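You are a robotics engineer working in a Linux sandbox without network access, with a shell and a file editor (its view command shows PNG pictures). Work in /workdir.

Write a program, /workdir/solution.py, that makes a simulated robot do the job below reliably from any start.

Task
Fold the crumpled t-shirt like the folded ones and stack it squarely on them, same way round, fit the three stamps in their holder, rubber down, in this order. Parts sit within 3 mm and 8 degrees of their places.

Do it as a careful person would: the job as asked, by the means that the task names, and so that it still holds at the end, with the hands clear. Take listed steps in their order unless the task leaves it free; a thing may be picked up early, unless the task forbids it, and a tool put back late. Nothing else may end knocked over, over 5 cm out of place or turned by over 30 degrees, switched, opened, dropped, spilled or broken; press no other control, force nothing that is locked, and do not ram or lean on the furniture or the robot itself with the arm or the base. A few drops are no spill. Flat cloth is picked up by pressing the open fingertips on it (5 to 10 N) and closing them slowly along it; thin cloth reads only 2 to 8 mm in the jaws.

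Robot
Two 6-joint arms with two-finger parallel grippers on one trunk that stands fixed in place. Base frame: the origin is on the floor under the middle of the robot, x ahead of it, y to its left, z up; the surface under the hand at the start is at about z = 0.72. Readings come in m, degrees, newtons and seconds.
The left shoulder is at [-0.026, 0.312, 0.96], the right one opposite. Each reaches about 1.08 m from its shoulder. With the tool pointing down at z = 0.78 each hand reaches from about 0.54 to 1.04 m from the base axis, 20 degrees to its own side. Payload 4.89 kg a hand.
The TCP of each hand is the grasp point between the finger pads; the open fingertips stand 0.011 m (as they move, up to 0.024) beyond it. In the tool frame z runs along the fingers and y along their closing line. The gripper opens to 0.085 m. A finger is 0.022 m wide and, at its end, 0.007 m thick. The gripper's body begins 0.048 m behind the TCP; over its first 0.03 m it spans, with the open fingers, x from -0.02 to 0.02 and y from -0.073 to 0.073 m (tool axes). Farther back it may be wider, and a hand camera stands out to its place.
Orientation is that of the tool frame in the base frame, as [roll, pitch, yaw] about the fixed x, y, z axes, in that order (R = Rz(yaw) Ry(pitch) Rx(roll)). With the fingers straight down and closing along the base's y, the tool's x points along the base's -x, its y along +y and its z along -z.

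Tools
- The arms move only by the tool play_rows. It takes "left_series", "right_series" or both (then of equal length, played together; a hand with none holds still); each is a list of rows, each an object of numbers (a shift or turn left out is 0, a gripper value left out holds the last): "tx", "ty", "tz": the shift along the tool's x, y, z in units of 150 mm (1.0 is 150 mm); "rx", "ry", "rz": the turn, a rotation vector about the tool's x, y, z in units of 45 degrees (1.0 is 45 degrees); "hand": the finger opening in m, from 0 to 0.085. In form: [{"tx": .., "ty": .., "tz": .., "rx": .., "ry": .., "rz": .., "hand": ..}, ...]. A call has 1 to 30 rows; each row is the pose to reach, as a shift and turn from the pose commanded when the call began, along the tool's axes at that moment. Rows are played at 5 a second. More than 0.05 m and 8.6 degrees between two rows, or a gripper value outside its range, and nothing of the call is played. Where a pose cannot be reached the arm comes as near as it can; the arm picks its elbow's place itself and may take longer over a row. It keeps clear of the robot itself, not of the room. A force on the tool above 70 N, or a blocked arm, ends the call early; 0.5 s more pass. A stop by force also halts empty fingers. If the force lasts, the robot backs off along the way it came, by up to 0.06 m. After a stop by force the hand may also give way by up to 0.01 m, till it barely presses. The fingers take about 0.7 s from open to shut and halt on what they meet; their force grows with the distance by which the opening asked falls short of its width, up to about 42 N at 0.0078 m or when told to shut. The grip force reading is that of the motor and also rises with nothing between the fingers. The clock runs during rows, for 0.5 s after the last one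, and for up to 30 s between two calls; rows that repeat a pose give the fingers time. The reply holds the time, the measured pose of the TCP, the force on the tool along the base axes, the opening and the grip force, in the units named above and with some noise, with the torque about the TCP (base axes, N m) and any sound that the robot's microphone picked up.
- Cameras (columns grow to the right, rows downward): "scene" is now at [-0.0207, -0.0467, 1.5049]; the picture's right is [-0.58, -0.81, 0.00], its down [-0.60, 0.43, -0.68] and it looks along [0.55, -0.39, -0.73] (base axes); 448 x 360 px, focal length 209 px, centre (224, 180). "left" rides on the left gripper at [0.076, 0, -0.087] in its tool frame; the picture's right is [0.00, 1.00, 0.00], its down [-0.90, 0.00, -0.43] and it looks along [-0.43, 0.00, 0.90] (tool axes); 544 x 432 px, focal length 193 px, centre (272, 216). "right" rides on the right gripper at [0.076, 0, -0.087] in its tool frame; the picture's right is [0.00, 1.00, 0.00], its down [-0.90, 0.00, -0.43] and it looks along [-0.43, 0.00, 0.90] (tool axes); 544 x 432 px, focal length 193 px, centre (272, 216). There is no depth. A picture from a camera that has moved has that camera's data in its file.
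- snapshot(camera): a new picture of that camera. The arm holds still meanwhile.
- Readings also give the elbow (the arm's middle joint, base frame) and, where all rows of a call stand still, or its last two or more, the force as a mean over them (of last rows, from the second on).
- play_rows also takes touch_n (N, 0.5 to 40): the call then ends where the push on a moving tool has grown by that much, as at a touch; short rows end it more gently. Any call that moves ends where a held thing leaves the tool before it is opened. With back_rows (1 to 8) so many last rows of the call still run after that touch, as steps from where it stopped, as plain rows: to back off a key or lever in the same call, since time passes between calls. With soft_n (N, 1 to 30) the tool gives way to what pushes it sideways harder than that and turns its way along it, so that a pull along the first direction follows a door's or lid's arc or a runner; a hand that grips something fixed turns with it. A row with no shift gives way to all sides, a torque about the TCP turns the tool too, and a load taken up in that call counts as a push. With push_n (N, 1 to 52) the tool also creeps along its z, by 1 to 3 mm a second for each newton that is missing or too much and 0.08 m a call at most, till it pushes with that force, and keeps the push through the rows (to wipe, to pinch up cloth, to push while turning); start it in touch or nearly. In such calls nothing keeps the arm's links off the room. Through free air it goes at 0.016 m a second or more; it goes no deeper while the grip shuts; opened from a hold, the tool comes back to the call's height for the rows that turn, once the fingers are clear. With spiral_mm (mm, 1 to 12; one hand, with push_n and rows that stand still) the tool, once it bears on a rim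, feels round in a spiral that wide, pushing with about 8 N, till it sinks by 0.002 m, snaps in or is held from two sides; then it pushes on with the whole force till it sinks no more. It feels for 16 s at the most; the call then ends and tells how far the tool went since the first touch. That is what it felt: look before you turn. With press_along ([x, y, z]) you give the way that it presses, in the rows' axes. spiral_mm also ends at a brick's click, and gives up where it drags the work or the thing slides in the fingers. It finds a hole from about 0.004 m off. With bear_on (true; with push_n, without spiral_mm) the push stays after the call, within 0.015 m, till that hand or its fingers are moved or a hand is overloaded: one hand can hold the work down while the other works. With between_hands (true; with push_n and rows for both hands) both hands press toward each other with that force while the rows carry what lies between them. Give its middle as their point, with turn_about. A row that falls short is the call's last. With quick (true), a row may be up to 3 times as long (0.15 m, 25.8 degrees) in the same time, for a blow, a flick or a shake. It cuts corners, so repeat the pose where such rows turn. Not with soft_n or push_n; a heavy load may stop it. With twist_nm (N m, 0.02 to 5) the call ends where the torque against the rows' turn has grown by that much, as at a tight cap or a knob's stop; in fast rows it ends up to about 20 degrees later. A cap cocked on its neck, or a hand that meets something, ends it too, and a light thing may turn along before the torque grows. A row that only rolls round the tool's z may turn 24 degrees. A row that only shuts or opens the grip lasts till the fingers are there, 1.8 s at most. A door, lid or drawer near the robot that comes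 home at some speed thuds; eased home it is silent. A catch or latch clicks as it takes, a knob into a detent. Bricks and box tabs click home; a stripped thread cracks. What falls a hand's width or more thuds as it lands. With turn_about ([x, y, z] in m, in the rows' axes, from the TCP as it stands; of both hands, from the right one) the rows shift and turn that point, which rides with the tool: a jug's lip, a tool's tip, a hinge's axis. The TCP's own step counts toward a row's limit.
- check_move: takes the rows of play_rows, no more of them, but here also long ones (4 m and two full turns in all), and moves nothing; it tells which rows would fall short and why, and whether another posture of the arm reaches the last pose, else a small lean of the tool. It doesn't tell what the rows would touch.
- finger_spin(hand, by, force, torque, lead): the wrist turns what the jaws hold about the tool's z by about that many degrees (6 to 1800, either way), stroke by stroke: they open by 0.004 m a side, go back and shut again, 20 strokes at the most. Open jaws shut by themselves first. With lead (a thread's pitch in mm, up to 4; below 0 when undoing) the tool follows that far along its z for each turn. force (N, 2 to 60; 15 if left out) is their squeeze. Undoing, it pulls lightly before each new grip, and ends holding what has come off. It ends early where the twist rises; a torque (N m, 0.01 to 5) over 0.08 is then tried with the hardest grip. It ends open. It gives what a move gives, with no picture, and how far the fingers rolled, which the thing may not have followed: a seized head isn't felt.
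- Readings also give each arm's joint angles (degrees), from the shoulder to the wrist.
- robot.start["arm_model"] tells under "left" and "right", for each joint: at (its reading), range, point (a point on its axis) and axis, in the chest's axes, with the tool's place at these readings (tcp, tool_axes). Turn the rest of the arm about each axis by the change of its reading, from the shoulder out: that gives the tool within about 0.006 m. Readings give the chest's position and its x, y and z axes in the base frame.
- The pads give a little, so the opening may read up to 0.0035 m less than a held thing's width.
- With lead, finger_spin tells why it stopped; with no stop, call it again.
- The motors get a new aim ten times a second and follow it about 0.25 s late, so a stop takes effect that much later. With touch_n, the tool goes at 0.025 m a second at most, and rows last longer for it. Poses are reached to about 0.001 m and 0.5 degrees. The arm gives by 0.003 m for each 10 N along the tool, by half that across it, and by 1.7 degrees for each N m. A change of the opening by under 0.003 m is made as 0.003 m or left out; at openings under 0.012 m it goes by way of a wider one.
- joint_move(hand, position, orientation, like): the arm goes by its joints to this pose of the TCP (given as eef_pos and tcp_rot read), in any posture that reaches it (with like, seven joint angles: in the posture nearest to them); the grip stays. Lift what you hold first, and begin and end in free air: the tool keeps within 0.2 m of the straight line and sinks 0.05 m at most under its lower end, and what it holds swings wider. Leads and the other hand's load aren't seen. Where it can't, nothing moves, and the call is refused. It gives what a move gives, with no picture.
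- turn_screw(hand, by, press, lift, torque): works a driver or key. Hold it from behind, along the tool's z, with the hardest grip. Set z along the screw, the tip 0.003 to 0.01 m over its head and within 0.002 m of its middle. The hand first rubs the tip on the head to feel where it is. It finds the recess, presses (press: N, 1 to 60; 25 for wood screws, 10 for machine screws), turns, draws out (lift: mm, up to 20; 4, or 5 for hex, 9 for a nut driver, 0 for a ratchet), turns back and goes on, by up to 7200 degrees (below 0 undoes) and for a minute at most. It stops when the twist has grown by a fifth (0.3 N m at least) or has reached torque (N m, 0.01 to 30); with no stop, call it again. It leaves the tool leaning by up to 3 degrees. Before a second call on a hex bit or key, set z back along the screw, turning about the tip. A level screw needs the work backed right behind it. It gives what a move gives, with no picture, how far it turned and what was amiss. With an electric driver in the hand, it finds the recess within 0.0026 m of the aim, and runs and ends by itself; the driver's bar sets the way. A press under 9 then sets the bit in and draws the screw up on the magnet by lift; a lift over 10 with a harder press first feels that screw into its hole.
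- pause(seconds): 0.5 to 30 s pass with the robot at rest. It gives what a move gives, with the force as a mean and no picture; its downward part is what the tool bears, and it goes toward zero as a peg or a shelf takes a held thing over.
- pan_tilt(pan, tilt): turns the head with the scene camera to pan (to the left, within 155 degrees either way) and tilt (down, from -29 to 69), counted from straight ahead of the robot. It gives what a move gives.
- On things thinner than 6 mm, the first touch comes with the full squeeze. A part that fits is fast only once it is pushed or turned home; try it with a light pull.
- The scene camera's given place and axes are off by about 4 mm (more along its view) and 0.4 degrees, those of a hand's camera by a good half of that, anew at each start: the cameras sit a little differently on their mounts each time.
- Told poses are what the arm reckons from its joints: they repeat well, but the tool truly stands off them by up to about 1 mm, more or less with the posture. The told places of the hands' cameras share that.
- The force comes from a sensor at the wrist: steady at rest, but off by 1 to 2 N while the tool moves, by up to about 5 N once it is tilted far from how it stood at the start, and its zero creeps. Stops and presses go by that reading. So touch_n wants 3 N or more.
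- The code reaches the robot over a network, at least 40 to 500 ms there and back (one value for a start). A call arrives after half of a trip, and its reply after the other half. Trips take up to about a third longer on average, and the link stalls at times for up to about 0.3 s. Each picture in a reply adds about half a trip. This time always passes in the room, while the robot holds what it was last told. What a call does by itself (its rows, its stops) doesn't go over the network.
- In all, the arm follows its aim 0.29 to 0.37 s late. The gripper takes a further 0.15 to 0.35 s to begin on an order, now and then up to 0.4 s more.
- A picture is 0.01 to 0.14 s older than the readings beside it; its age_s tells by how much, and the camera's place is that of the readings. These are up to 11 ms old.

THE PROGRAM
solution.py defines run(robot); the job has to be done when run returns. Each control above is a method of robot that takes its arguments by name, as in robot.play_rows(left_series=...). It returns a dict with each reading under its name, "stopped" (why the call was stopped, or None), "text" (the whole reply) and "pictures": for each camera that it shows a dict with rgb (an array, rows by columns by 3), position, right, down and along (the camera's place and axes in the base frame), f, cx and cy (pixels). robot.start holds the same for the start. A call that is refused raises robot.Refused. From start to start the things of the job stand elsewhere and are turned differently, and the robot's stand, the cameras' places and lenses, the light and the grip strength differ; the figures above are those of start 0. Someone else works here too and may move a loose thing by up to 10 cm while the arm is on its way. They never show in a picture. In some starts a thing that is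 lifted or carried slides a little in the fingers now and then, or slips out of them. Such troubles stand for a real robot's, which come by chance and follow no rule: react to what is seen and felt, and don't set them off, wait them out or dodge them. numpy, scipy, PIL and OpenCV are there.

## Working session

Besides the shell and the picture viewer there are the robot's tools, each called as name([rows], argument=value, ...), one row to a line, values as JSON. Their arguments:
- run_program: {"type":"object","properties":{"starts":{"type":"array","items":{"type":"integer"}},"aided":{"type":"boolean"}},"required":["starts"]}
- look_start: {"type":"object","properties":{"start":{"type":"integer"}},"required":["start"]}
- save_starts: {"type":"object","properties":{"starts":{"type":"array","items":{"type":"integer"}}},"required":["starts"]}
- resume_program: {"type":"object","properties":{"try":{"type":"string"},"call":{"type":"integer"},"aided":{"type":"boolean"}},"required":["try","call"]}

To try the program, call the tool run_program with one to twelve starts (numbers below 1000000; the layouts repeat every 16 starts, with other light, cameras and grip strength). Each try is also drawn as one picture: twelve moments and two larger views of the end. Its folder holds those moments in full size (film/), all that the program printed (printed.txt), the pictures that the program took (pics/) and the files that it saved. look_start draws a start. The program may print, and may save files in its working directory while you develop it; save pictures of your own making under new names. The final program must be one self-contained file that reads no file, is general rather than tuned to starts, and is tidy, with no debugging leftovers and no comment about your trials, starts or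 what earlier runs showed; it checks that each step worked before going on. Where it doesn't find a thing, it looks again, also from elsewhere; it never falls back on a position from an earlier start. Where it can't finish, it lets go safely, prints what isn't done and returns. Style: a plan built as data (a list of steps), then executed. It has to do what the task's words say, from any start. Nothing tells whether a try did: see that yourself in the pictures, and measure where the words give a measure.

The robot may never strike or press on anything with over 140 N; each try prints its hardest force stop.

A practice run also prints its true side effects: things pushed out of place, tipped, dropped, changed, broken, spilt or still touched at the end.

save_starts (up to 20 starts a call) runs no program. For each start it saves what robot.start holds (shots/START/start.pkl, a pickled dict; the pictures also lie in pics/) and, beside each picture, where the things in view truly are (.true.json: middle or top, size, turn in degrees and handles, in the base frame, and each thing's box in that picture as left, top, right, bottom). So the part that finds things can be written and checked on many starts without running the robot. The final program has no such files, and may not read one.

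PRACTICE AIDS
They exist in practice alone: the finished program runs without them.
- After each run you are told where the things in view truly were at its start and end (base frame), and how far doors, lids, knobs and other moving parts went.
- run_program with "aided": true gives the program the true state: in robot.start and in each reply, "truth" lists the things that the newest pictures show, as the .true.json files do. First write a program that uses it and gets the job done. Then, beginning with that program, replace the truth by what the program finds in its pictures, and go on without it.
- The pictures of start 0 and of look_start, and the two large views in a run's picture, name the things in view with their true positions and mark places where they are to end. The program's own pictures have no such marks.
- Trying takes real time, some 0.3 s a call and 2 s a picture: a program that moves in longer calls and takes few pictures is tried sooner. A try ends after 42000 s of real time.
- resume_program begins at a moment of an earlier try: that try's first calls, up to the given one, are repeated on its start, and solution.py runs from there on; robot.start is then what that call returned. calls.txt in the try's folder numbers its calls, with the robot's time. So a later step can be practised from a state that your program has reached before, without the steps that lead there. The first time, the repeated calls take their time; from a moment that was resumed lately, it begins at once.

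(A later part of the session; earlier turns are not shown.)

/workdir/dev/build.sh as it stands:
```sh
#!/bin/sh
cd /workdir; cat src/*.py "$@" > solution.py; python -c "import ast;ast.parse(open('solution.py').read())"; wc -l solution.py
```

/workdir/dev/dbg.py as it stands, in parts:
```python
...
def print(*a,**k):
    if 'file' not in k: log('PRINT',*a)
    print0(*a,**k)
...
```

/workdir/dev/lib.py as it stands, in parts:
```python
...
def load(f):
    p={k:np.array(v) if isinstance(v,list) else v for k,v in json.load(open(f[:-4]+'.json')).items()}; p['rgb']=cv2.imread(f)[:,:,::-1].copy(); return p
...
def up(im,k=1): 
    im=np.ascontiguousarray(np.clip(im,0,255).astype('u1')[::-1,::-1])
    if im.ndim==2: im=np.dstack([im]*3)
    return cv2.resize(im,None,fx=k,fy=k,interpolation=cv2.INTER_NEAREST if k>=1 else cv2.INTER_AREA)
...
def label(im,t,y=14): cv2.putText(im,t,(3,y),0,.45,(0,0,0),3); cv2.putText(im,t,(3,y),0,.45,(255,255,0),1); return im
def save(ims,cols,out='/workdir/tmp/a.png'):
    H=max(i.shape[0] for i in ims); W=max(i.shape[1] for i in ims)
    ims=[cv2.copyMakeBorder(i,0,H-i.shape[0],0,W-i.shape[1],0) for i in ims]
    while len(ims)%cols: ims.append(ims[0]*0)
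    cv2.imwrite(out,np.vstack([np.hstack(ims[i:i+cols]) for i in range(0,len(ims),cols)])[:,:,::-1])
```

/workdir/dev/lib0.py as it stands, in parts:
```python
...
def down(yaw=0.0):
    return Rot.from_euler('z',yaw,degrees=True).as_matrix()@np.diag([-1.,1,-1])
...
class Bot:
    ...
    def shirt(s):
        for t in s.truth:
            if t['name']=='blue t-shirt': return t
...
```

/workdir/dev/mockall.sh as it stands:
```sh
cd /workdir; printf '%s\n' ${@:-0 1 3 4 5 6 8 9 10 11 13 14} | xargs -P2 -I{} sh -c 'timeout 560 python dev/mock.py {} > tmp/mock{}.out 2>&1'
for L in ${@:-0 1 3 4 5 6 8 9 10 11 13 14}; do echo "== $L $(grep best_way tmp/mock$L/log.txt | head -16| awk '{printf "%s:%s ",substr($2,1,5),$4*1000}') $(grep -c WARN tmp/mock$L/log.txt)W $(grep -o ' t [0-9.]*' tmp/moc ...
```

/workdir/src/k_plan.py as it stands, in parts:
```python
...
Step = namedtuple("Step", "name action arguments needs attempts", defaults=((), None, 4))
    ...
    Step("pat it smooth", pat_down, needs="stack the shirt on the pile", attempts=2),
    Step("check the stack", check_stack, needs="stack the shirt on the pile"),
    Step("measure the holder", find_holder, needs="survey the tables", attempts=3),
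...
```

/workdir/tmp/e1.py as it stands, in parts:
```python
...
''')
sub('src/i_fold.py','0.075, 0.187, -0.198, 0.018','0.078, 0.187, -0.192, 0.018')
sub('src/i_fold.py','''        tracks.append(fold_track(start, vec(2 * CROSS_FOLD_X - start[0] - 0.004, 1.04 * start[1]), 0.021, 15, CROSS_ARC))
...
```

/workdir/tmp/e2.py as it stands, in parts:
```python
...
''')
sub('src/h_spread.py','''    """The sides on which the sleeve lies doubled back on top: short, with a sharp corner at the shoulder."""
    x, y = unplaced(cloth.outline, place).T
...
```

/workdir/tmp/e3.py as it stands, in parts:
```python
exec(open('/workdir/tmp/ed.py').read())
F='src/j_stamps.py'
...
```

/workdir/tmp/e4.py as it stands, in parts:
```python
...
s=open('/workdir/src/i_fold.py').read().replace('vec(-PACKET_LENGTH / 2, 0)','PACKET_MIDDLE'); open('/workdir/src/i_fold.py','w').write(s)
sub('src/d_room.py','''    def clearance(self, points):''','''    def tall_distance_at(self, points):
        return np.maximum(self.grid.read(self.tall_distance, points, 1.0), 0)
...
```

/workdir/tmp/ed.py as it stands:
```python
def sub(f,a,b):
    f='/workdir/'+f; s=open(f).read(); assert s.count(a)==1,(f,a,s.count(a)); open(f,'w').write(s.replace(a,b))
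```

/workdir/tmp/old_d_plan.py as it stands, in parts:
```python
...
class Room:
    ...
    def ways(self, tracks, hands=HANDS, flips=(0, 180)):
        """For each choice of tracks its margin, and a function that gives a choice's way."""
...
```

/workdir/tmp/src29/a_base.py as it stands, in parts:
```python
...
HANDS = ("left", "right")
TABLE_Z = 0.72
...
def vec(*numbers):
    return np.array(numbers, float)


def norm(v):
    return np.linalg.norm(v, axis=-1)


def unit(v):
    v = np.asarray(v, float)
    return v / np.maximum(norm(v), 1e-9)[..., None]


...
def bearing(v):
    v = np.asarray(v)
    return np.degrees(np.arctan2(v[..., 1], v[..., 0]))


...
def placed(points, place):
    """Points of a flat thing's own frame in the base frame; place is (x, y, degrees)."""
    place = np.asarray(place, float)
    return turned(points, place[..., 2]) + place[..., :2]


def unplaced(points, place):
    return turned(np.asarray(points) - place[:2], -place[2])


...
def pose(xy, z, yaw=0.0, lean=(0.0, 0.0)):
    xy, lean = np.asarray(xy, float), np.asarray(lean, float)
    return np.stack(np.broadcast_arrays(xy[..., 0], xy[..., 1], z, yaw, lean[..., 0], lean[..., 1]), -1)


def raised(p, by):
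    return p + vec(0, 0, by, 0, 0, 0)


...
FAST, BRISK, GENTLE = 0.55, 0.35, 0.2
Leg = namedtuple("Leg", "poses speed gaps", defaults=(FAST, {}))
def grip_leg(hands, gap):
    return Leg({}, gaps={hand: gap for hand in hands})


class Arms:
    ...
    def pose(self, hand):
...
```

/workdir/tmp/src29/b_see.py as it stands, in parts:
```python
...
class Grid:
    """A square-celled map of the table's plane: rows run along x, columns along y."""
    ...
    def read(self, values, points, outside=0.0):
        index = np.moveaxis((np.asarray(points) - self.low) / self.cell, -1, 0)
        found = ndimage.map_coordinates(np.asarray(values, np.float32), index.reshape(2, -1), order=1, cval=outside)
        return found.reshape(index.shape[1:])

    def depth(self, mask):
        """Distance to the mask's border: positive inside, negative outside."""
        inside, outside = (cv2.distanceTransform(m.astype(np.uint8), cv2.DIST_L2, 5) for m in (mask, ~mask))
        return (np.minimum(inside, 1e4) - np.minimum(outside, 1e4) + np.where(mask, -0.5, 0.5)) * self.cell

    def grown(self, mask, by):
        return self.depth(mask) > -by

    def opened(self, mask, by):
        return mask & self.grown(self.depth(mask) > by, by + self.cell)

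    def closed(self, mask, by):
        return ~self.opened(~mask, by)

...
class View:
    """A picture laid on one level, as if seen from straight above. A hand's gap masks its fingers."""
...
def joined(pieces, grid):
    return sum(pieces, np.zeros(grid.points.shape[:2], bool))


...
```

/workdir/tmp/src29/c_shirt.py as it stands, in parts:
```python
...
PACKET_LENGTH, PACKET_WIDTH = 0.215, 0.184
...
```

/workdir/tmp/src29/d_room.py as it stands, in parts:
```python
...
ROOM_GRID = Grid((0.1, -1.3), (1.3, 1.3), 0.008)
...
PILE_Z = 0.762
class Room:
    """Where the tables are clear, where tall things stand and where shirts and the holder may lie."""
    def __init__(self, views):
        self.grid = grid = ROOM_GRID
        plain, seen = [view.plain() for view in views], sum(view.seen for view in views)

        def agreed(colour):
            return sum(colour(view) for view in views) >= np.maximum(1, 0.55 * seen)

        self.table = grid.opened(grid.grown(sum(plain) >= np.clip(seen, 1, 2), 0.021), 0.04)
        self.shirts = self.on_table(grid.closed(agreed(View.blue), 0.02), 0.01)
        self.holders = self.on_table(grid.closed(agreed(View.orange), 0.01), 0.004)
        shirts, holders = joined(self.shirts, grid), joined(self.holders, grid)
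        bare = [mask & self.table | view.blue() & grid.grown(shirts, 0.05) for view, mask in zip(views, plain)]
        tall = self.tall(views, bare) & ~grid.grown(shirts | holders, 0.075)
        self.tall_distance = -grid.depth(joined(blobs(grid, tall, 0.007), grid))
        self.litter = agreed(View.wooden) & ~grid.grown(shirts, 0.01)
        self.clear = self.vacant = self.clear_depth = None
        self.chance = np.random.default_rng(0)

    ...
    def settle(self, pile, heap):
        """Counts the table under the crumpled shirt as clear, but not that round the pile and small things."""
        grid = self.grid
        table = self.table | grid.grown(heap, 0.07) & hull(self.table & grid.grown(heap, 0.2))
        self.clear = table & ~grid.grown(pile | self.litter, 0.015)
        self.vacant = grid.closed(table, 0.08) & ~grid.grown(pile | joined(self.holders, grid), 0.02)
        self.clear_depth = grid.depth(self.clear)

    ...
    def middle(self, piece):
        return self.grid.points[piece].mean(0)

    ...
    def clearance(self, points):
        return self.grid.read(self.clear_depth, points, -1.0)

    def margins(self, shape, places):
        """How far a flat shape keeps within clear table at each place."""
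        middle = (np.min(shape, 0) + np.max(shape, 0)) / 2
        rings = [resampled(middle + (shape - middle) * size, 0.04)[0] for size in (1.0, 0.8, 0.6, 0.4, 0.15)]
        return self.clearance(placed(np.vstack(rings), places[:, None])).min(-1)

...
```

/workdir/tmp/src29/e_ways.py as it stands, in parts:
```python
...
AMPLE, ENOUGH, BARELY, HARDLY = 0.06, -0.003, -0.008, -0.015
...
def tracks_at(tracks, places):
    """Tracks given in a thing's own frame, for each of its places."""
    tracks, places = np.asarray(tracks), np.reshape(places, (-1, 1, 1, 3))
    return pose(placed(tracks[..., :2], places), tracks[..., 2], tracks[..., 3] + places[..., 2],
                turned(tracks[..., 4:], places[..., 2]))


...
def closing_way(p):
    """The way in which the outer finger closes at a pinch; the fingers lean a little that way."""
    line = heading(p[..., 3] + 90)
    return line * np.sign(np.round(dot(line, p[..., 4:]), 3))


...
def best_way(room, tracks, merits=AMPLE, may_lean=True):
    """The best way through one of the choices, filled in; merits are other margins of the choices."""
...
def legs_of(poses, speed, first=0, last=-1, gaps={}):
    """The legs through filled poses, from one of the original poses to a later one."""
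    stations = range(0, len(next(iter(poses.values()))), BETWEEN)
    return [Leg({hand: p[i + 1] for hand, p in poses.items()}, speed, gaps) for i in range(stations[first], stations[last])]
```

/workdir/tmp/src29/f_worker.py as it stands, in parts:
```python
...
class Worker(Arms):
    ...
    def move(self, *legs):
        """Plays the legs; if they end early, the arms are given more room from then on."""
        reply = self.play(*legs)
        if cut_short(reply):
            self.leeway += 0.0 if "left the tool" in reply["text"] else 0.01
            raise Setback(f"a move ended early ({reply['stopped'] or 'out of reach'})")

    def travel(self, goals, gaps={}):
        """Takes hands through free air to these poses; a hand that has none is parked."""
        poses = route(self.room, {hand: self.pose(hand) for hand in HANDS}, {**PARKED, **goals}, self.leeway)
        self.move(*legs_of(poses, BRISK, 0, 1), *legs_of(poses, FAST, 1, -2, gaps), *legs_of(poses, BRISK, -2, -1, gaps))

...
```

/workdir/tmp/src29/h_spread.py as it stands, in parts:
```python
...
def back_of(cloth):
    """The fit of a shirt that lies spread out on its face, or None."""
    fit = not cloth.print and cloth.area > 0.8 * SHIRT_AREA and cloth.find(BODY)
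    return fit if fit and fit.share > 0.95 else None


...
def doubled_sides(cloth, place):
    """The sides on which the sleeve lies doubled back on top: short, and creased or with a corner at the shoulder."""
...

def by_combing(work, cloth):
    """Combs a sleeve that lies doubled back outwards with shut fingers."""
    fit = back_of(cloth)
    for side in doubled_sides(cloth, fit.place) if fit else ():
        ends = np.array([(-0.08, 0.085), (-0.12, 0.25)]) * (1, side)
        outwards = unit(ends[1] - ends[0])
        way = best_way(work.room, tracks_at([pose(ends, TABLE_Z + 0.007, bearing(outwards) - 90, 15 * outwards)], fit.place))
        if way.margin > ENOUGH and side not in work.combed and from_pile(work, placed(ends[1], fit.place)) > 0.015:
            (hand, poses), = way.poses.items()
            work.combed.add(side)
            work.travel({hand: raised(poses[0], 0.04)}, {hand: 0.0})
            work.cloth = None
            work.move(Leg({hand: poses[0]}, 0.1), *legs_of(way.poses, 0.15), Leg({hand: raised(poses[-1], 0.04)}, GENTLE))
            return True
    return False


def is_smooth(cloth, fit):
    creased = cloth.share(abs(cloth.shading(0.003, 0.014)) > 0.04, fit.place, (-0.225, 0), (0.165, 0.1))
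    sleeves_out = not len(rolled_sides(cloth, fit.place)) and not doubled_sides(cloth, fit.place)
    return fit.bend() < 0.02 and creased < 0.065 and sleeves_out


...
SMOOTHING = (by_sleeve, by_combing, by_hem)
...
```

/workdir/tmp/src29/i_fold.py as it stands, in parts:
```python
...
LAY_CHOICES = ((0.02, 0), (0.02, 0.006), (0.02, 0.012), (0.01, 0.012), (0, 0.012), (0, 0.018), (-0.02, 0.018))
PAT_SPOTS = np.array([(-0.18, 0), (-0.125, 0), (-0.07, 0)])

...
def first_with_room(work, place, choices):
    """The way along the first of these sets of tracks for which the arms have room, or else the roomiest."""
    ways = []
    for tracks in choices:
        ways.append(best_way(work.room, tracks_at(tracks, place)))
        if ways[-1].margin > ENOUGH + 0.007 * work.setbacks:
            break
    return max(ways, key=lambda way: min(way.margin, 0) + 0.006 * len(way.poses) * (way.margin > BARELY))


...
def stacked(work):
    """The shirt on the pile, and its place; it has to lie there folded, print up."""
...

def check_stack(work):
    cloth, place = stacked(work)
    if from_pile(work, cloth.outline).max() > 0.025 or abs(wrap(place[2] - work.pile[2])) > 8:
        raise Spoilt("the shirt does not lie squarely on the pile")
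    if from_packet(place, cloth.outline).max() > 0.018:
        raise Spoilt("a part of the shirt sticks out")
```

View /workdir/tmp/a.png

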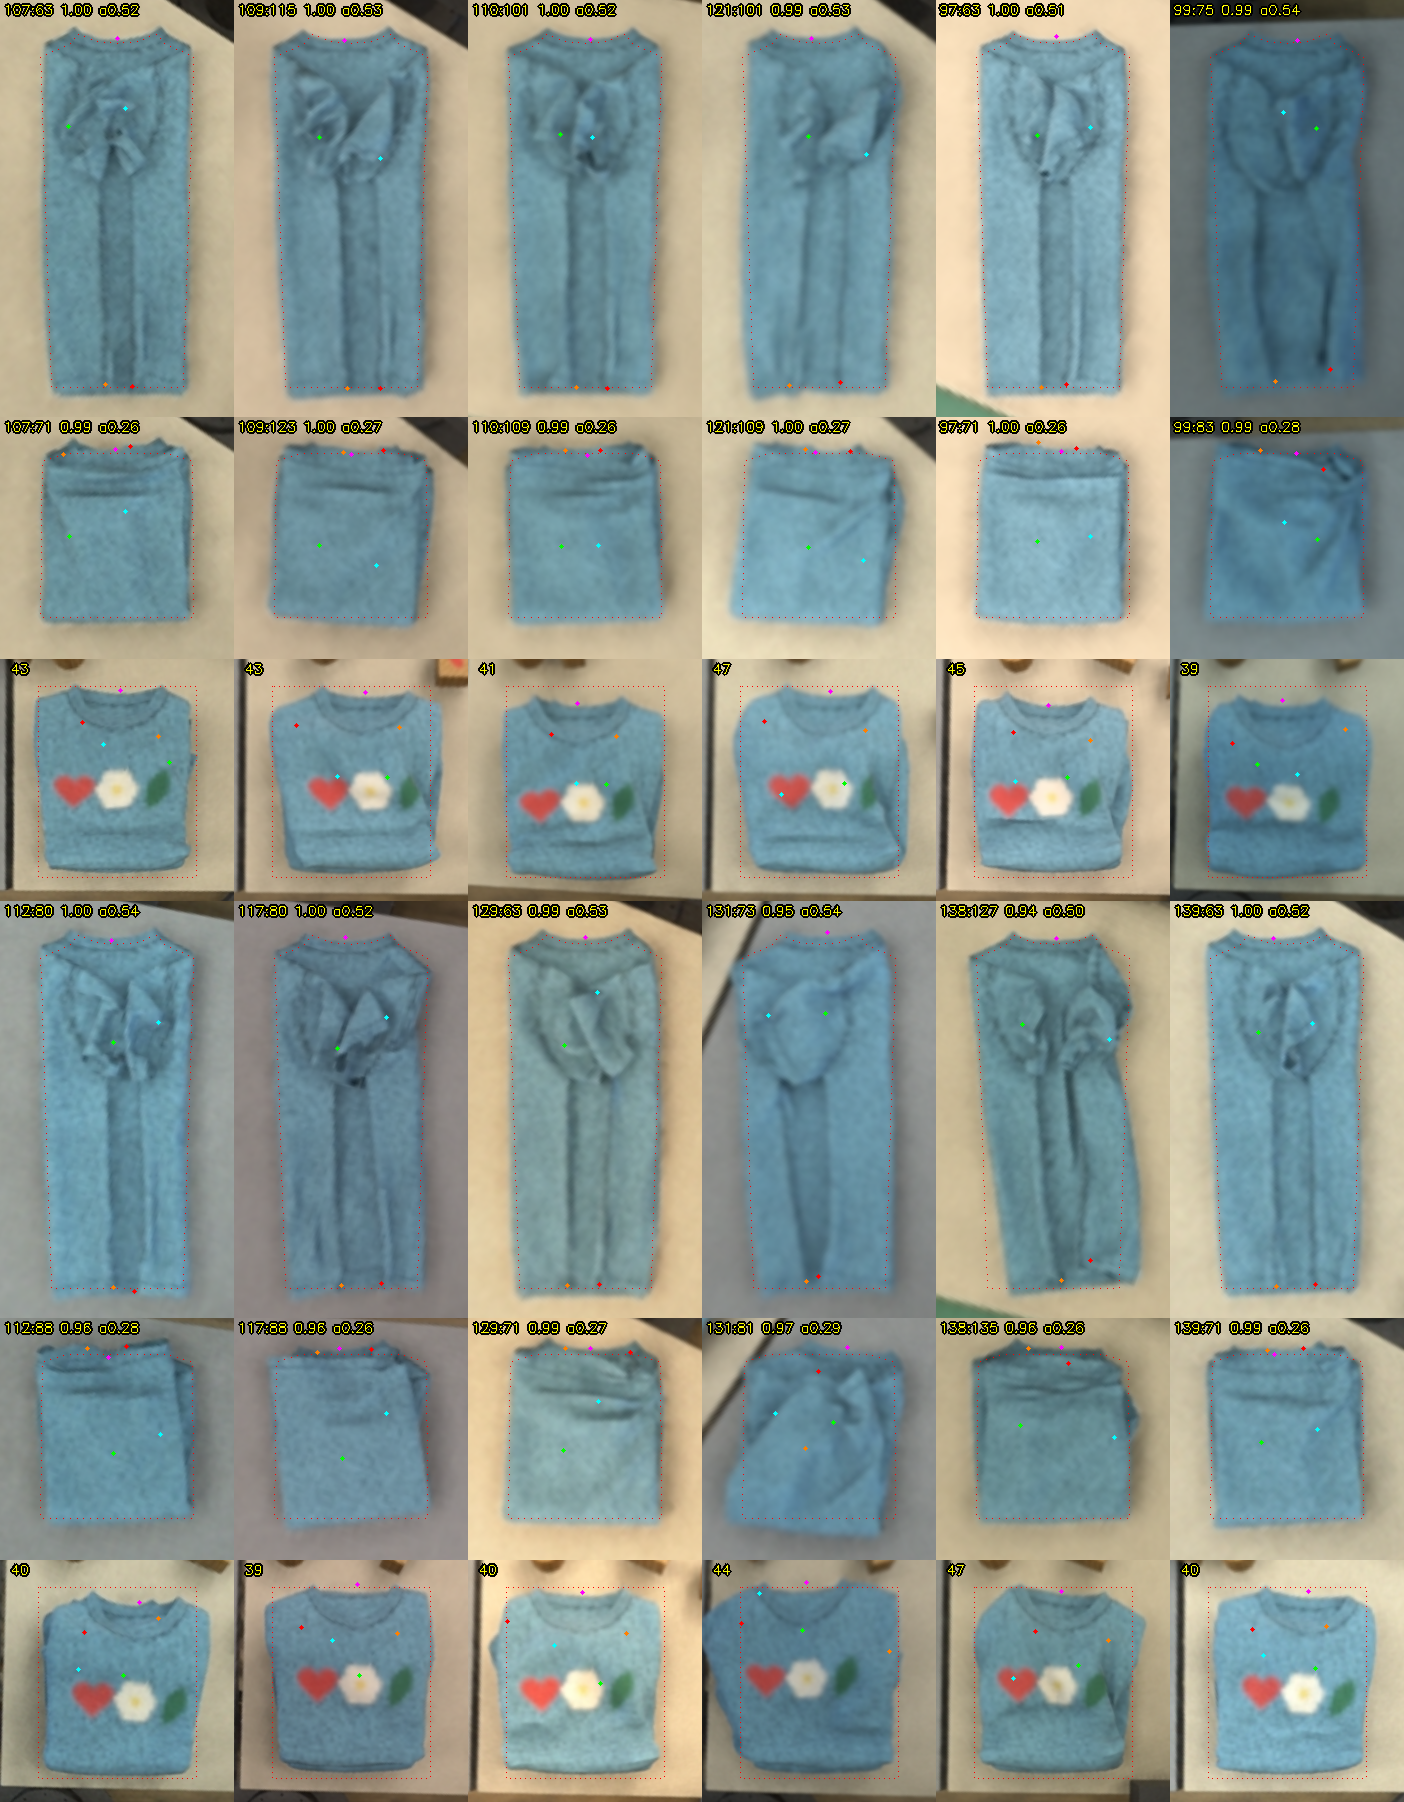

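```bash
cd /workdir; python - <<'E'
exec(open('/workdir/tmp/ed.py').read())
s=open('src/h_spread.py').read()
a=s.index('def by_combing'); b=s.index('def is_smooth')
s=s[:a]+'''def combing_tracks(side, end):
    """Choices of tracks for a hand that combs out to this end and for one that holds the shirt down."""
    start = vec(-0.08, 0.085 * side)
    outwards = unit(end - start)
    comb = pose([start, end], TABLE_Z + 0.007, bearing(outwards) - 90, 15 * outwards)
    return [[comb, pose([(x, -0.09 * side)] * 2, TABLE_Z + 0.0001 * lean, yaw, lean * outwards)]
            for x, yaw, lean in itertools.product((-0.06, -0.12), (0, 45, 90, 135), (0, 18))]


def by_combing(work, cloth):
    """Combs a sleeve that lies doubled back outwards with shut fingers, while the other hand holds the shirt."""
    fit = back_of(cloth)
    for side in set(doubled_sides(cloth, fit.place) if fit else ()) - work.combed:
        ends = [vec(-0.12, y * side) for y in (0.25, 0.235, 0.22)]
        ends = [end for end in ends if work.room.from_things(placed(end, fit.place)) > 0]
        way = ends and best_way(work.room, tracks_at(combing_tracks(side, ends[0]), fit.place), may_lean=False)
        if way and way.margin > ENOUGH:
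            first, last = ({hand: p[k] for hand, p in way.poses.items()} for k in (0, -1))
            work.combed.add(side)
            work.travel({hand: raised(p, 0.04) for hand, p in first.items()}, dict.fromkeys(HANDS, 0.0))
            work.cloth = None
            work.move(Leg(first, 0.08), grip_leg(HANDS, 0.0), Leg(last, 0.15),
                      Leg({hand: raised(p, 0.04) for hand, p in last.items()}, GENTLE))
            return True
    return False


'''+s[b:]
open('src/h_spread.py','w').write(s)
sub('src/d_room.py','self.clear = self.vacant = self.clear_depth = None','self.tops = self.clear = self.vacant = self.clear_depth = None')
sub('src/d_room.py','''        self.vacant = grid.closed(table, 0.08) & ~grid.grown(pile | joined(self.holders, grid), 0.02)
''','''        things = pile | joined(self.holders, grid)
        self.tops = grid.closed(table | grid.grown(things, 0.03), 0.08)
        self.vacant = grid.closed(table, 0.08) & ~grid.grown(things, 0.02)
''')
sub('src/d_room.py','''    def margins(self, shape, places):''','''    def from_things(self, points):
        """How far points lie outside the berth round the pile, the holder and the stamps."""
        return -self.grid.read(self.grid.depth(self.grid.opened(self.tops & ~self.clear, 0.025)), points, -1.0)

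    def margins(self, shape, places):''')
sub('src/i_fold.py','''    ways = []
    for tracks in choices:
        ways.append(best_way(work.room, tracks_at(tracks, place)))
        if ways[-1].margin > ENOUGH + 0.007 * work.setbacks:
            break
    return max(ways, key=lambda way: min(way.margin, 0) + 0.006 * len(way.poses) * (way.margin > BARELY))
''','''    ways, worths = [], []
    for tracks in choices:
        way = best_way(work.room, tracks_at(tracks, place))
        outer_fingers = [p[0, :2] - 0.045 * closing_way(p[0]) for p in way.poses.values()]
        crowding = max(0, -work.room.from_things(outer_fingers).min())
        if way.margin > ENOUGH + 0.007 * work.setbacks and not crowding:
            return way
        ways.append(way)
        worths.append(min(way.margin, 0) + (0.006 * len(way.poses) - min(crowding, 0.012)) * (way.margin > BARELY))
    return ways[np.argmax(worths)]
''')
sub('src/i_fold.py','''def check_stack(work):''','''def tuck_in(work):
    """Nudges in what hangs over the pile's sides, with the sides of the fingers."""
    x, y = unplaced(stacked(work)[0].outline, work.pile).T
    for side in (1, -1):
        overhang = side * y - PACKET_WIDTH / 2
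        if overhang.max() > OVERHANG:
            spots = [(x[overhang > overhang.max() - 0.004].mean(), side * (PACKET_WIDTH / 2 + out))
                     for out in (overhang.max() + 0.027, 0.015)]
            track = pose(np.array(spots)[[0, 0, 1, 0, 0]], PILE_Z + vec(0.06, -0.01, -0.01, -0.01, 0.06), 90)
            way = best_way(work.room, tracks_at([track], work.pile), may_lean=False)
            if way.margin > ENOUGH:
                work.travel({hand: poses[0] for hand, poses in way.poses.items()}, dict.fromkeys(way.poses, 0.02))
                work.move(*legs_of(way.poses, 0.12, 0, 1), *legs_of(way.poses, 0.04, 1, 3), *legs_of(way.poses, GENTLE, 3))


def check_stack(work):''')
sub('src/i_fold.py','PAT_SPOTS = ','OVERHANG = 0.013\nPAT_SPOTS = ')
sub('src/k_plan.py','''    Step("check the stack"''','''    Step("tuck in its sides", tuck_in, needs="stack the shirt on the pile", attempts=2),
    Step("check the stack"''')
E
cat dev/mock.py; grep -h -B12 "stack_shirt stacking_way" runs/028*/log.txt runs/030*/log.txt >/dev/null; for d in runs/028* runs/030*; do echo $d $(sed -n '1,/stack_shirt stacking_way/p' $d/log.txt | grep "snap.*find_shirt" | tail -4 | awk '{print $6}'); done
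```

```text
# kinematic mock with a scripted shirt. usage: mock.py layout
import sys,pickle,json,os,glob
L=int(sys.argv[1]); os.makedirs(f'/workdir/tmp/mock{L}',exist_ok=True); os.chdir(f'/workdir/tmp/mock{L}')
exec(compile(open('/workdir/solution.py').read(),'/workdir/solution.py','exec'))
def load(f):
    p={k:np.array(v) if isinstance(v,list) else v for k,v in json.load(open(f[:-4]+'.json')).items()}; p['rgb']=cv2.imread(f)[:,:,::-1].copy(); return p
SV=sorted(glob.glob(f'/workdir/runs/009_start{L}/s*sv*.png')); VIEWS=[View(load(f),ROOM_GRID,TABLE_Z,None if 'scene' in f else .085) for f in SV]
Room0=Room; ROOM=Room0(VIEWS); Room=lambda v:ROOM
T={}
for f in glob.glob(f'/workdir/shots/{L}/pics/*.true.json'):
    for t in json.load(open(f))['things']:
        if not(t['name'].startswith('folded') and t['centre'][2]<.74): T[t['name']]=t
for f in glob.glob(f'/workdir/runs/009_start{L}/true*.json'): T.update(json.load(open(f)))
t=T.get('folded blue t-shirt') if L!=6 else dict(centre=[.35,.2],yaw=-45); PC=vec(*t['centre'][:2],t['yaw']+90); PILE=vec(*placed(vec(.107,0),PC),PC[2])
HOLD=vec(*ROOM.middle(ROOM.holders[0]),PC[2]); ST={s.name:vec(*T[s.name+' stamp']['centre'][:2],T[s.name+' stamp']['yaw']+90) if s.name+' stamp' in T else vec(*placed(vec(-.1,s.pocket[1]),HOLD),20) for s in STAMPS}
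hp=load(glob.glob('/workdir/runs/007_start2/s*heap*.png')[0]); c=vec(*HEAPS[2]); HEAP=Cloth(View(hp,Grid(c-.2,c+.2,.002),.728,.085)).outline-c
o=T['blue t-shirt']; full=lambda a,b:pattern(a,b)[0]
SH=dict(poly=HEAP,place=vec(*HEAPS[L],bearing(vec(*o['own_corners'][3][:2])-HEAPS[L])-bearing(hp['own'][3,:2]-c)),pr=None,n=0)
class Mock:
    class Refused(Exception): pass
    def __init__(s):
        s.start=pickle.load(open(f'/workdir/shots/{L}/start.pkl','rb')); s.st=dict(s.start); s.st['text']=''; s.st['t']=0; s.start['truth']=list(T.values()); s.held=None
    def pan_tilt(s,**k): return dict(s.st)
    def snapshot(s,camera):
        if camera=='scene': return dict(pictures=s.start['pictures'],text='')
        R=Rotation.from_euler('xyz',s.st[camera+'_tcp_rot'],degrees=True).as_matrix()
        p=dict(position=s.st[camera+'_eef_pos']+R@[.076,0,-.087],right=R@[0,1,0],down=R@[-.9025,0,-.4307],along=R@[-.4307,0,.9025],f=192.7,cx=272,cy=216)
        im=np.full((432,544,3),(200,186,156),np.uint8)
        def fill(q,z,col): cv2.fillPoly(im,[(np.stack(project(p,q,z),-1).clip(-2000,2000)*16).round().astype('i4')],col,cv2.LINE_AA,4)
        def pr(pl,z):
            for y,r,col in ((.049,.02,(220,70,70)),(0,.024,(240,240,230)),(-.049,.014,(50,130,90))): fill(placed(circle(2*r)[0]+(0,y),pl),z,col)
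        B=(105,146,158); fill(placed(PACKET[0],PILE),.758,B); pr(vec(*placed(vec(-.138,0),PILE),PILE[2]),.758)
        z=SH.get('z',.728); fill(placed(SH['poly'],SH['place']),z,B)
        if SH['pr'] is not None: pr(vec(*placed(vec(*SH['pr'][:2]),SH['place']),SH['place'][2]+SH['pr'][2]),z)
        if z>.77: cv2.polylines(im,[(np.stack(project(p,placed(COLLAR_SEAM,SH['place']),z),-1)*16).round().astype('i4')],False,(90,125,136),1,cv2.LINE_AA,4)
        fill(placed(rectangle(*HOLDER_SIZE)[0],HOLD),RIM_Z,(230,140,68))
        for st in STAMPS: fill(placed(st.shape[0]+st.pocket,HOLD),RIM_Z,(190,116,56))
        for st,col in zip(STAMPS,((220,80,70),(230,205,70),(70,130,95))): fill(placed(st.shape[0],ST[st.name]),.752,(205,160,100)); fill(placed(circle(.014)[0],ST[st.name]),.752,col)
        p['rgb']=im; return dict(pictures={camera:p},text='')
    def play_rows(s,**k):
        a=Arms(s); a.readings=s.st; R0={h:Rotation.from_euler('xyz',s.st[h+'_tcp_rot'],degrees=True) for h in HANDS}; p0={h:vec(*s.st[h+'_eef_pos']) for h in HANDS}
        hs=[h for h in HANDS if h+'_series' in k]; n=len(k[hs[0]+'_series']); assert n<=30; s.st['t']=round(s.st['t']+n*.2+1,1); w=where(1)
        for i in range(n):
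            for h in hs:
                v=np.array([[0]*6]+[list(r.values())[:6] for r in k[h+'_series']]); d=v[i+1]-v[i]; q=3 if k.get('quick') else 1
                assert (Rotation.from_rotvec(v[i,3:]*45,degrees=True).inv()*Rotation.from_rotvec(v[i+1,3:]*45,degrees=True)).magnitude()<.15*q and norm(d[:3])*.15<=.05*q,(d,q)
                s.st[h+'_eef_pos']=(p0[h]+R0[h].apply(v[i+1,:3]*.15*(.2 if w=='pull_taut' else .6 if 'touch_n' in k and w!='grip_stamp' else 1))).round(4).tolist(); s.st[h+'_tcp_rot']=(R0[h]*Rotation.from_rotvec(v[i+1,3:]*45,degrees=True)).as_euler('xyz',degrees=True).tolist()
                if 'hand' in k[h+'_series'][i]: s.st[h+'_finger_gap']=max(.004,k[h+'_series'][i]['hand']+.009*(w=='grip_stamp'))
                s.st[h+'_grasp_force']=15; p=a.pose(h); st=posture(h,p).stretch
                if arm_margin(ROOM,h,p)<-.008: log('WARN margin',h,i,p,arm_margin(ROOM,h,p),arm_margin(None,h,p))
                if st>.815 or st<.16 or abs(roll(h,p))>168: log('WARN',h,i,p,st,roll(h,p))
            ap=arms_apart(a.pose('left'),a.pose('right'))
            if ap<-.005: log('WARN apart',i,ap)
        return dict(s.st)
RNG=np.random.default_rng(int(os.environ.get('SEED',0))+100*L); NOISE=float(os.environ.get('NOISE',0))
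rel0=Worker.release
def release(w,*a,**k):
    who=where(4); P=w.way.poses
    if 'nudge' in who: return rel0(w,*a,**k)
    P=w.way.poses; E=np.array([p[-1] for p in P.values()]); S=np.array([p[max(-len(p),-1-4*BETWEEN)] for p in P.values()]); d=unit((E-S).mean(0)[:2]); m=E[:,:2].mean(0); ang=bearing(d)
    F0=np.array([p[0] for p in P.values()]); FU=(E[norm(F0[:,:2]-SH['place'][:2]).argmin(),:2]-m)@turned(d,90)>0
    if 'draw_out' in who: SH.update(poly=np.array([(.02,.01),(-.15,.07),(-.47,.08),(-.46,-.08),(-.15,-.04),(.02,-.01)]),place=vec(*m,ang),pr=(-.23,.01,-90),z=.728)
    elif 'by_ends' in who: SH.update(poly=np.vstack([[(-.105,0)],OPEN_SIDE[5:],np.multiply(OPEN_SIDE[:4:-1],(1,-1))]),place=vec(*(m+.11*d),ang),pr=(-.14,0,0) if FU else None)
    elif 'lay_flat' in who:
        e=RNG.uniform(-1,1,3)*NOISE; d=turned(d,7*e[2]); m=m+.008*e[:2]
        SH.update(poly=FLAT[0],place=vec(*(m+.069*d),bearing(d)) if 'shoulders' in where(5) else vec(*(m-.395*d),bearing(d)+180),pr=None,n=0)
    elif 'fold_side' in who: SH['n']+=len(P); SH.update(poly=[0,full(SLANTED_SIDE,OPEN_SIDE),full(FOLDED_SIDE,OPEN_SIDE),full(FOLDED_SIDE,SLANTED_SIDE),STRIP[0],STRIP[0]][SH['n']])
    elif 'fold_across' in who: SH.update(poly=DOUBLED[0],pr=None)
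    elif 'turn_over' in who:
        on=E[0,2]>.785; d=unit(list(P.values())[0][-1,:2]-list(P.values())[0][-3,:2]); SH.update(place=vec(*(m+.062*d),bearing(d)),z=.777 if on else .728,pr=(-.144,0,0) if on else None)
    elif 'off_pile' in who: pass
    elif 'stack_shirt' in who: e=RNG.uniform(-1,1)*NOISE*.03; SH.update(poly=PACKET[0],place=vec(*placed(vec(0,e),PILE),PILE[2]+e*280),z=.782,pr=(-.144,0,0))
    elif 'square_up' in who: SH.update(place=PILE)
    elif 'turn_onto' in who: SH.update(poly=PACKET[0],place=PILE,z=.782,pr=(-.144,0,0))
    elif 'set_down' in who: n=min(ST,key=lambda k:norm(ST[k][:2]-F0[0,:2])); ST[n]=vec(*E[0,:2],ST[n][2]+E[0,3]-F0[0,3]); log('MOVED',n,F0[0,:2],E[0,:2])
    elif 'nudge' in who: pass
    elif 'vcarry' in who: SH.update(place=PILE,z=.777)
    elif 'carry_to' in who: SH.update(place=PILE,z=.777)
    rel0(w,*a,**k)
Worker.release=release
t=time.time(); run(Mock()); print0('time',time.time()-t)
runs/028_start107 0.752 0.765 0.757 0.76
runs/028_start109 0.745 0.758 0.757 0.759
runs/028_start110 0.748 0.749 0.771 0.758
runs/028_start121 0.755 0.757 0.768 0.758
runs/028_start97 0.748 0.762 0.76 0.757
runs/028_start99 0.75 0.767 0.766 0.765
runs/030_start112 0.747 0.754 0.761 0.759
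runs/030_start117 0.746 0.754 0.76 0.757
runs/030_start129 0.756 0.756 0.758 0.765
runs/030_start131 0.748 0.754 0.756 0.77
runs/030_start138 0.756 0.764 0.771 0.762
runs/030_start139 0.746 0.755 0.77 0.761
```

```bash
cd /workdir; cat > dev/m24.py <<'E'

OVERHANG=-1; EVER=set()
def doubled_sides(cloth,place): return [s for s in (1,-1) if s not in EVER]
comb0=by_combing
def by_combing(work,cloth):
    r=comb0(work,cloth); EVER.update(work.combed if r else (1,-1)); return r
HOLDS={(by_combing if k is comb0 else k):v for k,v in HOLDS.items()}; SMOOTHING=(by_sleeve,by_combing)
E
sh dev/build.sh dev/dbg.py dev/m24.py; NOISE=1 SEED=3 sh dev/mockall.sh 3 9 6 10; for L in 3 9 6 10; do echo L$L; grep -E "(by_combing|tuck_in) best_way" tmp/mock$L/log.txt | cut -c1-230; done
```

```text
2204 solution.py
== 3 draw_:33 broad:15 lay_f:34 first:43 first:30 first:55 first:10 first:25 pat_d:76 tuck_:97 tuck_:121 stamp:111 stamp:93 stamp:103  0W  t 318.4
== 9 stamp:88 draw_:64 broad:22 lay_f:19 first:14 first:-8 first:2 first:14 squar:105 pat_d:65 tuck_:191 tuck_:24 stamp:90 stamp:118 stamp:88  0W  t 371.0
== 6 stamp:60 stamp:79 draw_:30 broad:26 lay_f:29 first:31 first:-80 first:-73 first:-47 first:69 first:-30 first:-64 first:-41 first:9 first:4 pat_d:65  0W  t 380.2
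== 10 stamp:49 draw_:64 broad:36 lay_f:21 first:19 first:2 first:7 pat_d:19 tuck_:149 tuck_:-50 stamp:106 stamp:122 stamp:106  0W  t 354.2
L3
  # tuck_in best_way 0.097 rself@0.5:97,rnear@2.0:209 {'right': ([0.37, -0.03, 0.85, 90.82], [0.37, -0.03, 0.85, 90.82, 0.0, 0.0])} cpu 0.0
  # tuck_in best_way 0.121 rnear@1.0:121,rself@0.0:140 {'right': ([0.44, -0.28, 0.85, 90.82], [0.44, -0.28, 0.85, 90.82, 0.0, 0.0])} cpu 0.0
L9
  # tuck_in best_way 0.191 ltall@1.0:195,lnear@2.0:198 {'left': ([0.34, 0.82, 0.85, 90.66], [0.34, 0.82, 0.85, 90.66, 0.0, 0.0])} cpu 0.0
  # tuck_in best_way 0.024 lnear@1.0:24,lself@1.0:76 {'left': ([0.32, 0.58, 0.85, 90.66], [0.32, 0.58, 0.85, 90.66, 0.0, 0.0])} cpu 0.0
L6
  # tuck_in best_way -0.009 rself@1.0:-9,apart@0.0:44 {'right': ([0.26, 0.27, 0.85, 135.5], [0.26, 0.27, 0.85, 135.5, 0.0, 0.0])} cpu 0.0
  # tuck_in best_way 0.133 lself@0.0:139,lnear@2.0:198 {'left': ([0.47, 0.14, 0.85, -44.5], [0.47, 0.14, 0.85, -44.5, 0.0, 0.0])} cpu 0.0
L10
  # tuck_in best_way 0.149 lnear@2.0:149,lself@2.0:183 {'left': ([0.32, 0.78, 0.85, 91.16], [0.32, 0.78, 0.85, 91.16, 0.0, 0.0])} cpu 0.0
  # tuck_in best_way -0.050 lnear@1.0:-50,lself@0.0:14 {'left': ([0.27, 0.54, 0.85, 91.16], [0.27, 0.54, 0.85, 91.16, 0.0, 0.0])} cpu 0.0
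```

```bash
cd /workdir; grep -n -A14 "lay_flat best_way" tmp/mock3/log.txt | cut -c1-150 | tail -8; grep -n -A8 "back_of find" tmp/mock3/log.txt | cut -c1-150 | head -20; grep -c comb tmp/mock3/log.txt; tail -3 tmp/mock3.out
```

```text
59-45 release left=8 right=8 real 0 t 85.2  l [0.7175, 0.4064, 0.844] F[0.0, 0.0, 0.0] g0.03/15 r [0.7535, 0.1536, 0.8446] F[0.0, 0.0, 0.0] g0.03/15
60-46 look left=19 right=19 real 0 t 90.0  l [0.4722, 0.2388, 1.258] F[0.0, 0.0, 0.0] g0.085/15 r [0.02, -0.77, 1.2] F[0.0, 0.0, 0.0] g0.03/15
61-47 snap left find_shirt-look 0.21 0.838
62-  # back_of find ['BODY'] 1.00 [   0.298    0.178 -166.103] area 1.00 print False cpu 1.9
63-  # spread_shirt folding_margins 0.019 cpu 1.3
64-  # shirt_as find ['BODY'] 1.00 [   0.298    0.178 -166.115] area 1.00 print False cpu 0.3
65-  # shirt_as find [] 0.86 [   0.301    0.167 -164.764] area 1.00 print False cpu 0.4
66-  # shirt_as find ['HALF_OPEN'] 0.65 [   0.3      0.17  -175.531] area 1.00 print False cpu 0.3
62:  # back_of find ['BODY'] 1.00 [   0.298    0.178 -166.103] area 1.00 print False cpu 1.9
63-  # spread_shirt folding_margins 0.019 cpu 1.3
64-  # shirt_as find ['BODY'] 1.00 [   0.298    0.178 -166.115] area 1.00 print False cpu 0.3
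65-  # shirt_as find [] 0.86 [   0.301    0.167 -164.764] area 1.00 print False cpu 0.4
66-  # shirt_as find ['HALF_OPEN'] 0.65 [   0.3      0.17  -175.531] area 1.00 print False cpu 0.3
67-  # first_with_room best_way 0.043 rself@4.0:43,apart@3.5:49 {'right': ([0.47, 0.02, 0.75, 13.72], [0.42, 0.24, 0.76, 13.72, 7.11, -29.14]), 'left'
68-  # first_with_room best_way 0.030 apart@4.0:30,rfar@4.0:58 {'right': ([0.51, 0.04, 0.75, 13.72], [0.46, 0.23, 0.76, 13.72, 7.11, -29.14]), 'left':
69-  # first_with_room best_way 0.055 apart@4.0:55,rself@4.0:56 {'right': ([0.47, 0.06, 0.75, 13.72], [0.44, 0.2, 0.76, 13.72, 7.11, -29.14]), 'left':
70-48 pinch left=15 right=15 real 0 t 94.0  l [0.7237, 0.1387, 0.7973] F[0.0, 0.0, 0.0] g0.04/15 r [0.4791, 0.0412, 0.7973] F[0.0, 0.0, 0.0] g0.04/15
0
All steps are done.
time 67.22626543045044
```

```bash
cd /workdir; cat > tmp/things.py <<'E'
exec(open('/workdir/dev/lib.py').read())
HE={0:(.462,-.886),3:(.429,-.774),6:(.852,-.318),9:(.364,-.062),10:(.344,-.027),1:(.362,-.058)}
ims=[]
for L in HE:
    V=[View(load(f),ROOM_GRID,TABLE_Z,None if 'scene' in f else .085) for f in sorted(glob.glob(f'/workdir/runs/009_start{L}/s*sv*.png'))]
    r=Room(V); heap=min(r.shirts,key=lambda p:norm(r.middle(p)-HE[L])); pile=next(p for p in r.shirts if p is not heap); r.settle(pile,heap)
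    g=Grid((.15,-.45),(1.0,.9),.002); d=r.from_things(g.points)
    im=np.median([View(v.picture,g,TABLE_Z).rgb for v in V],0); im[abs(d)<.001]=(255,0,0); im[abs(r.clearance(g.points))<.0007]=(0,255,0); ims.append(label(up(im),str(L)))
    if L==3: print(r.from_things([(.559,-.051),(.555,-.042),(.4807,-.0237),(.478,-.014)]))
save(ims,3)
E
python tmp/things.py && echo built
```

```text
[-0.051  -0.042  -0.0237 -0.014 ]
built
```

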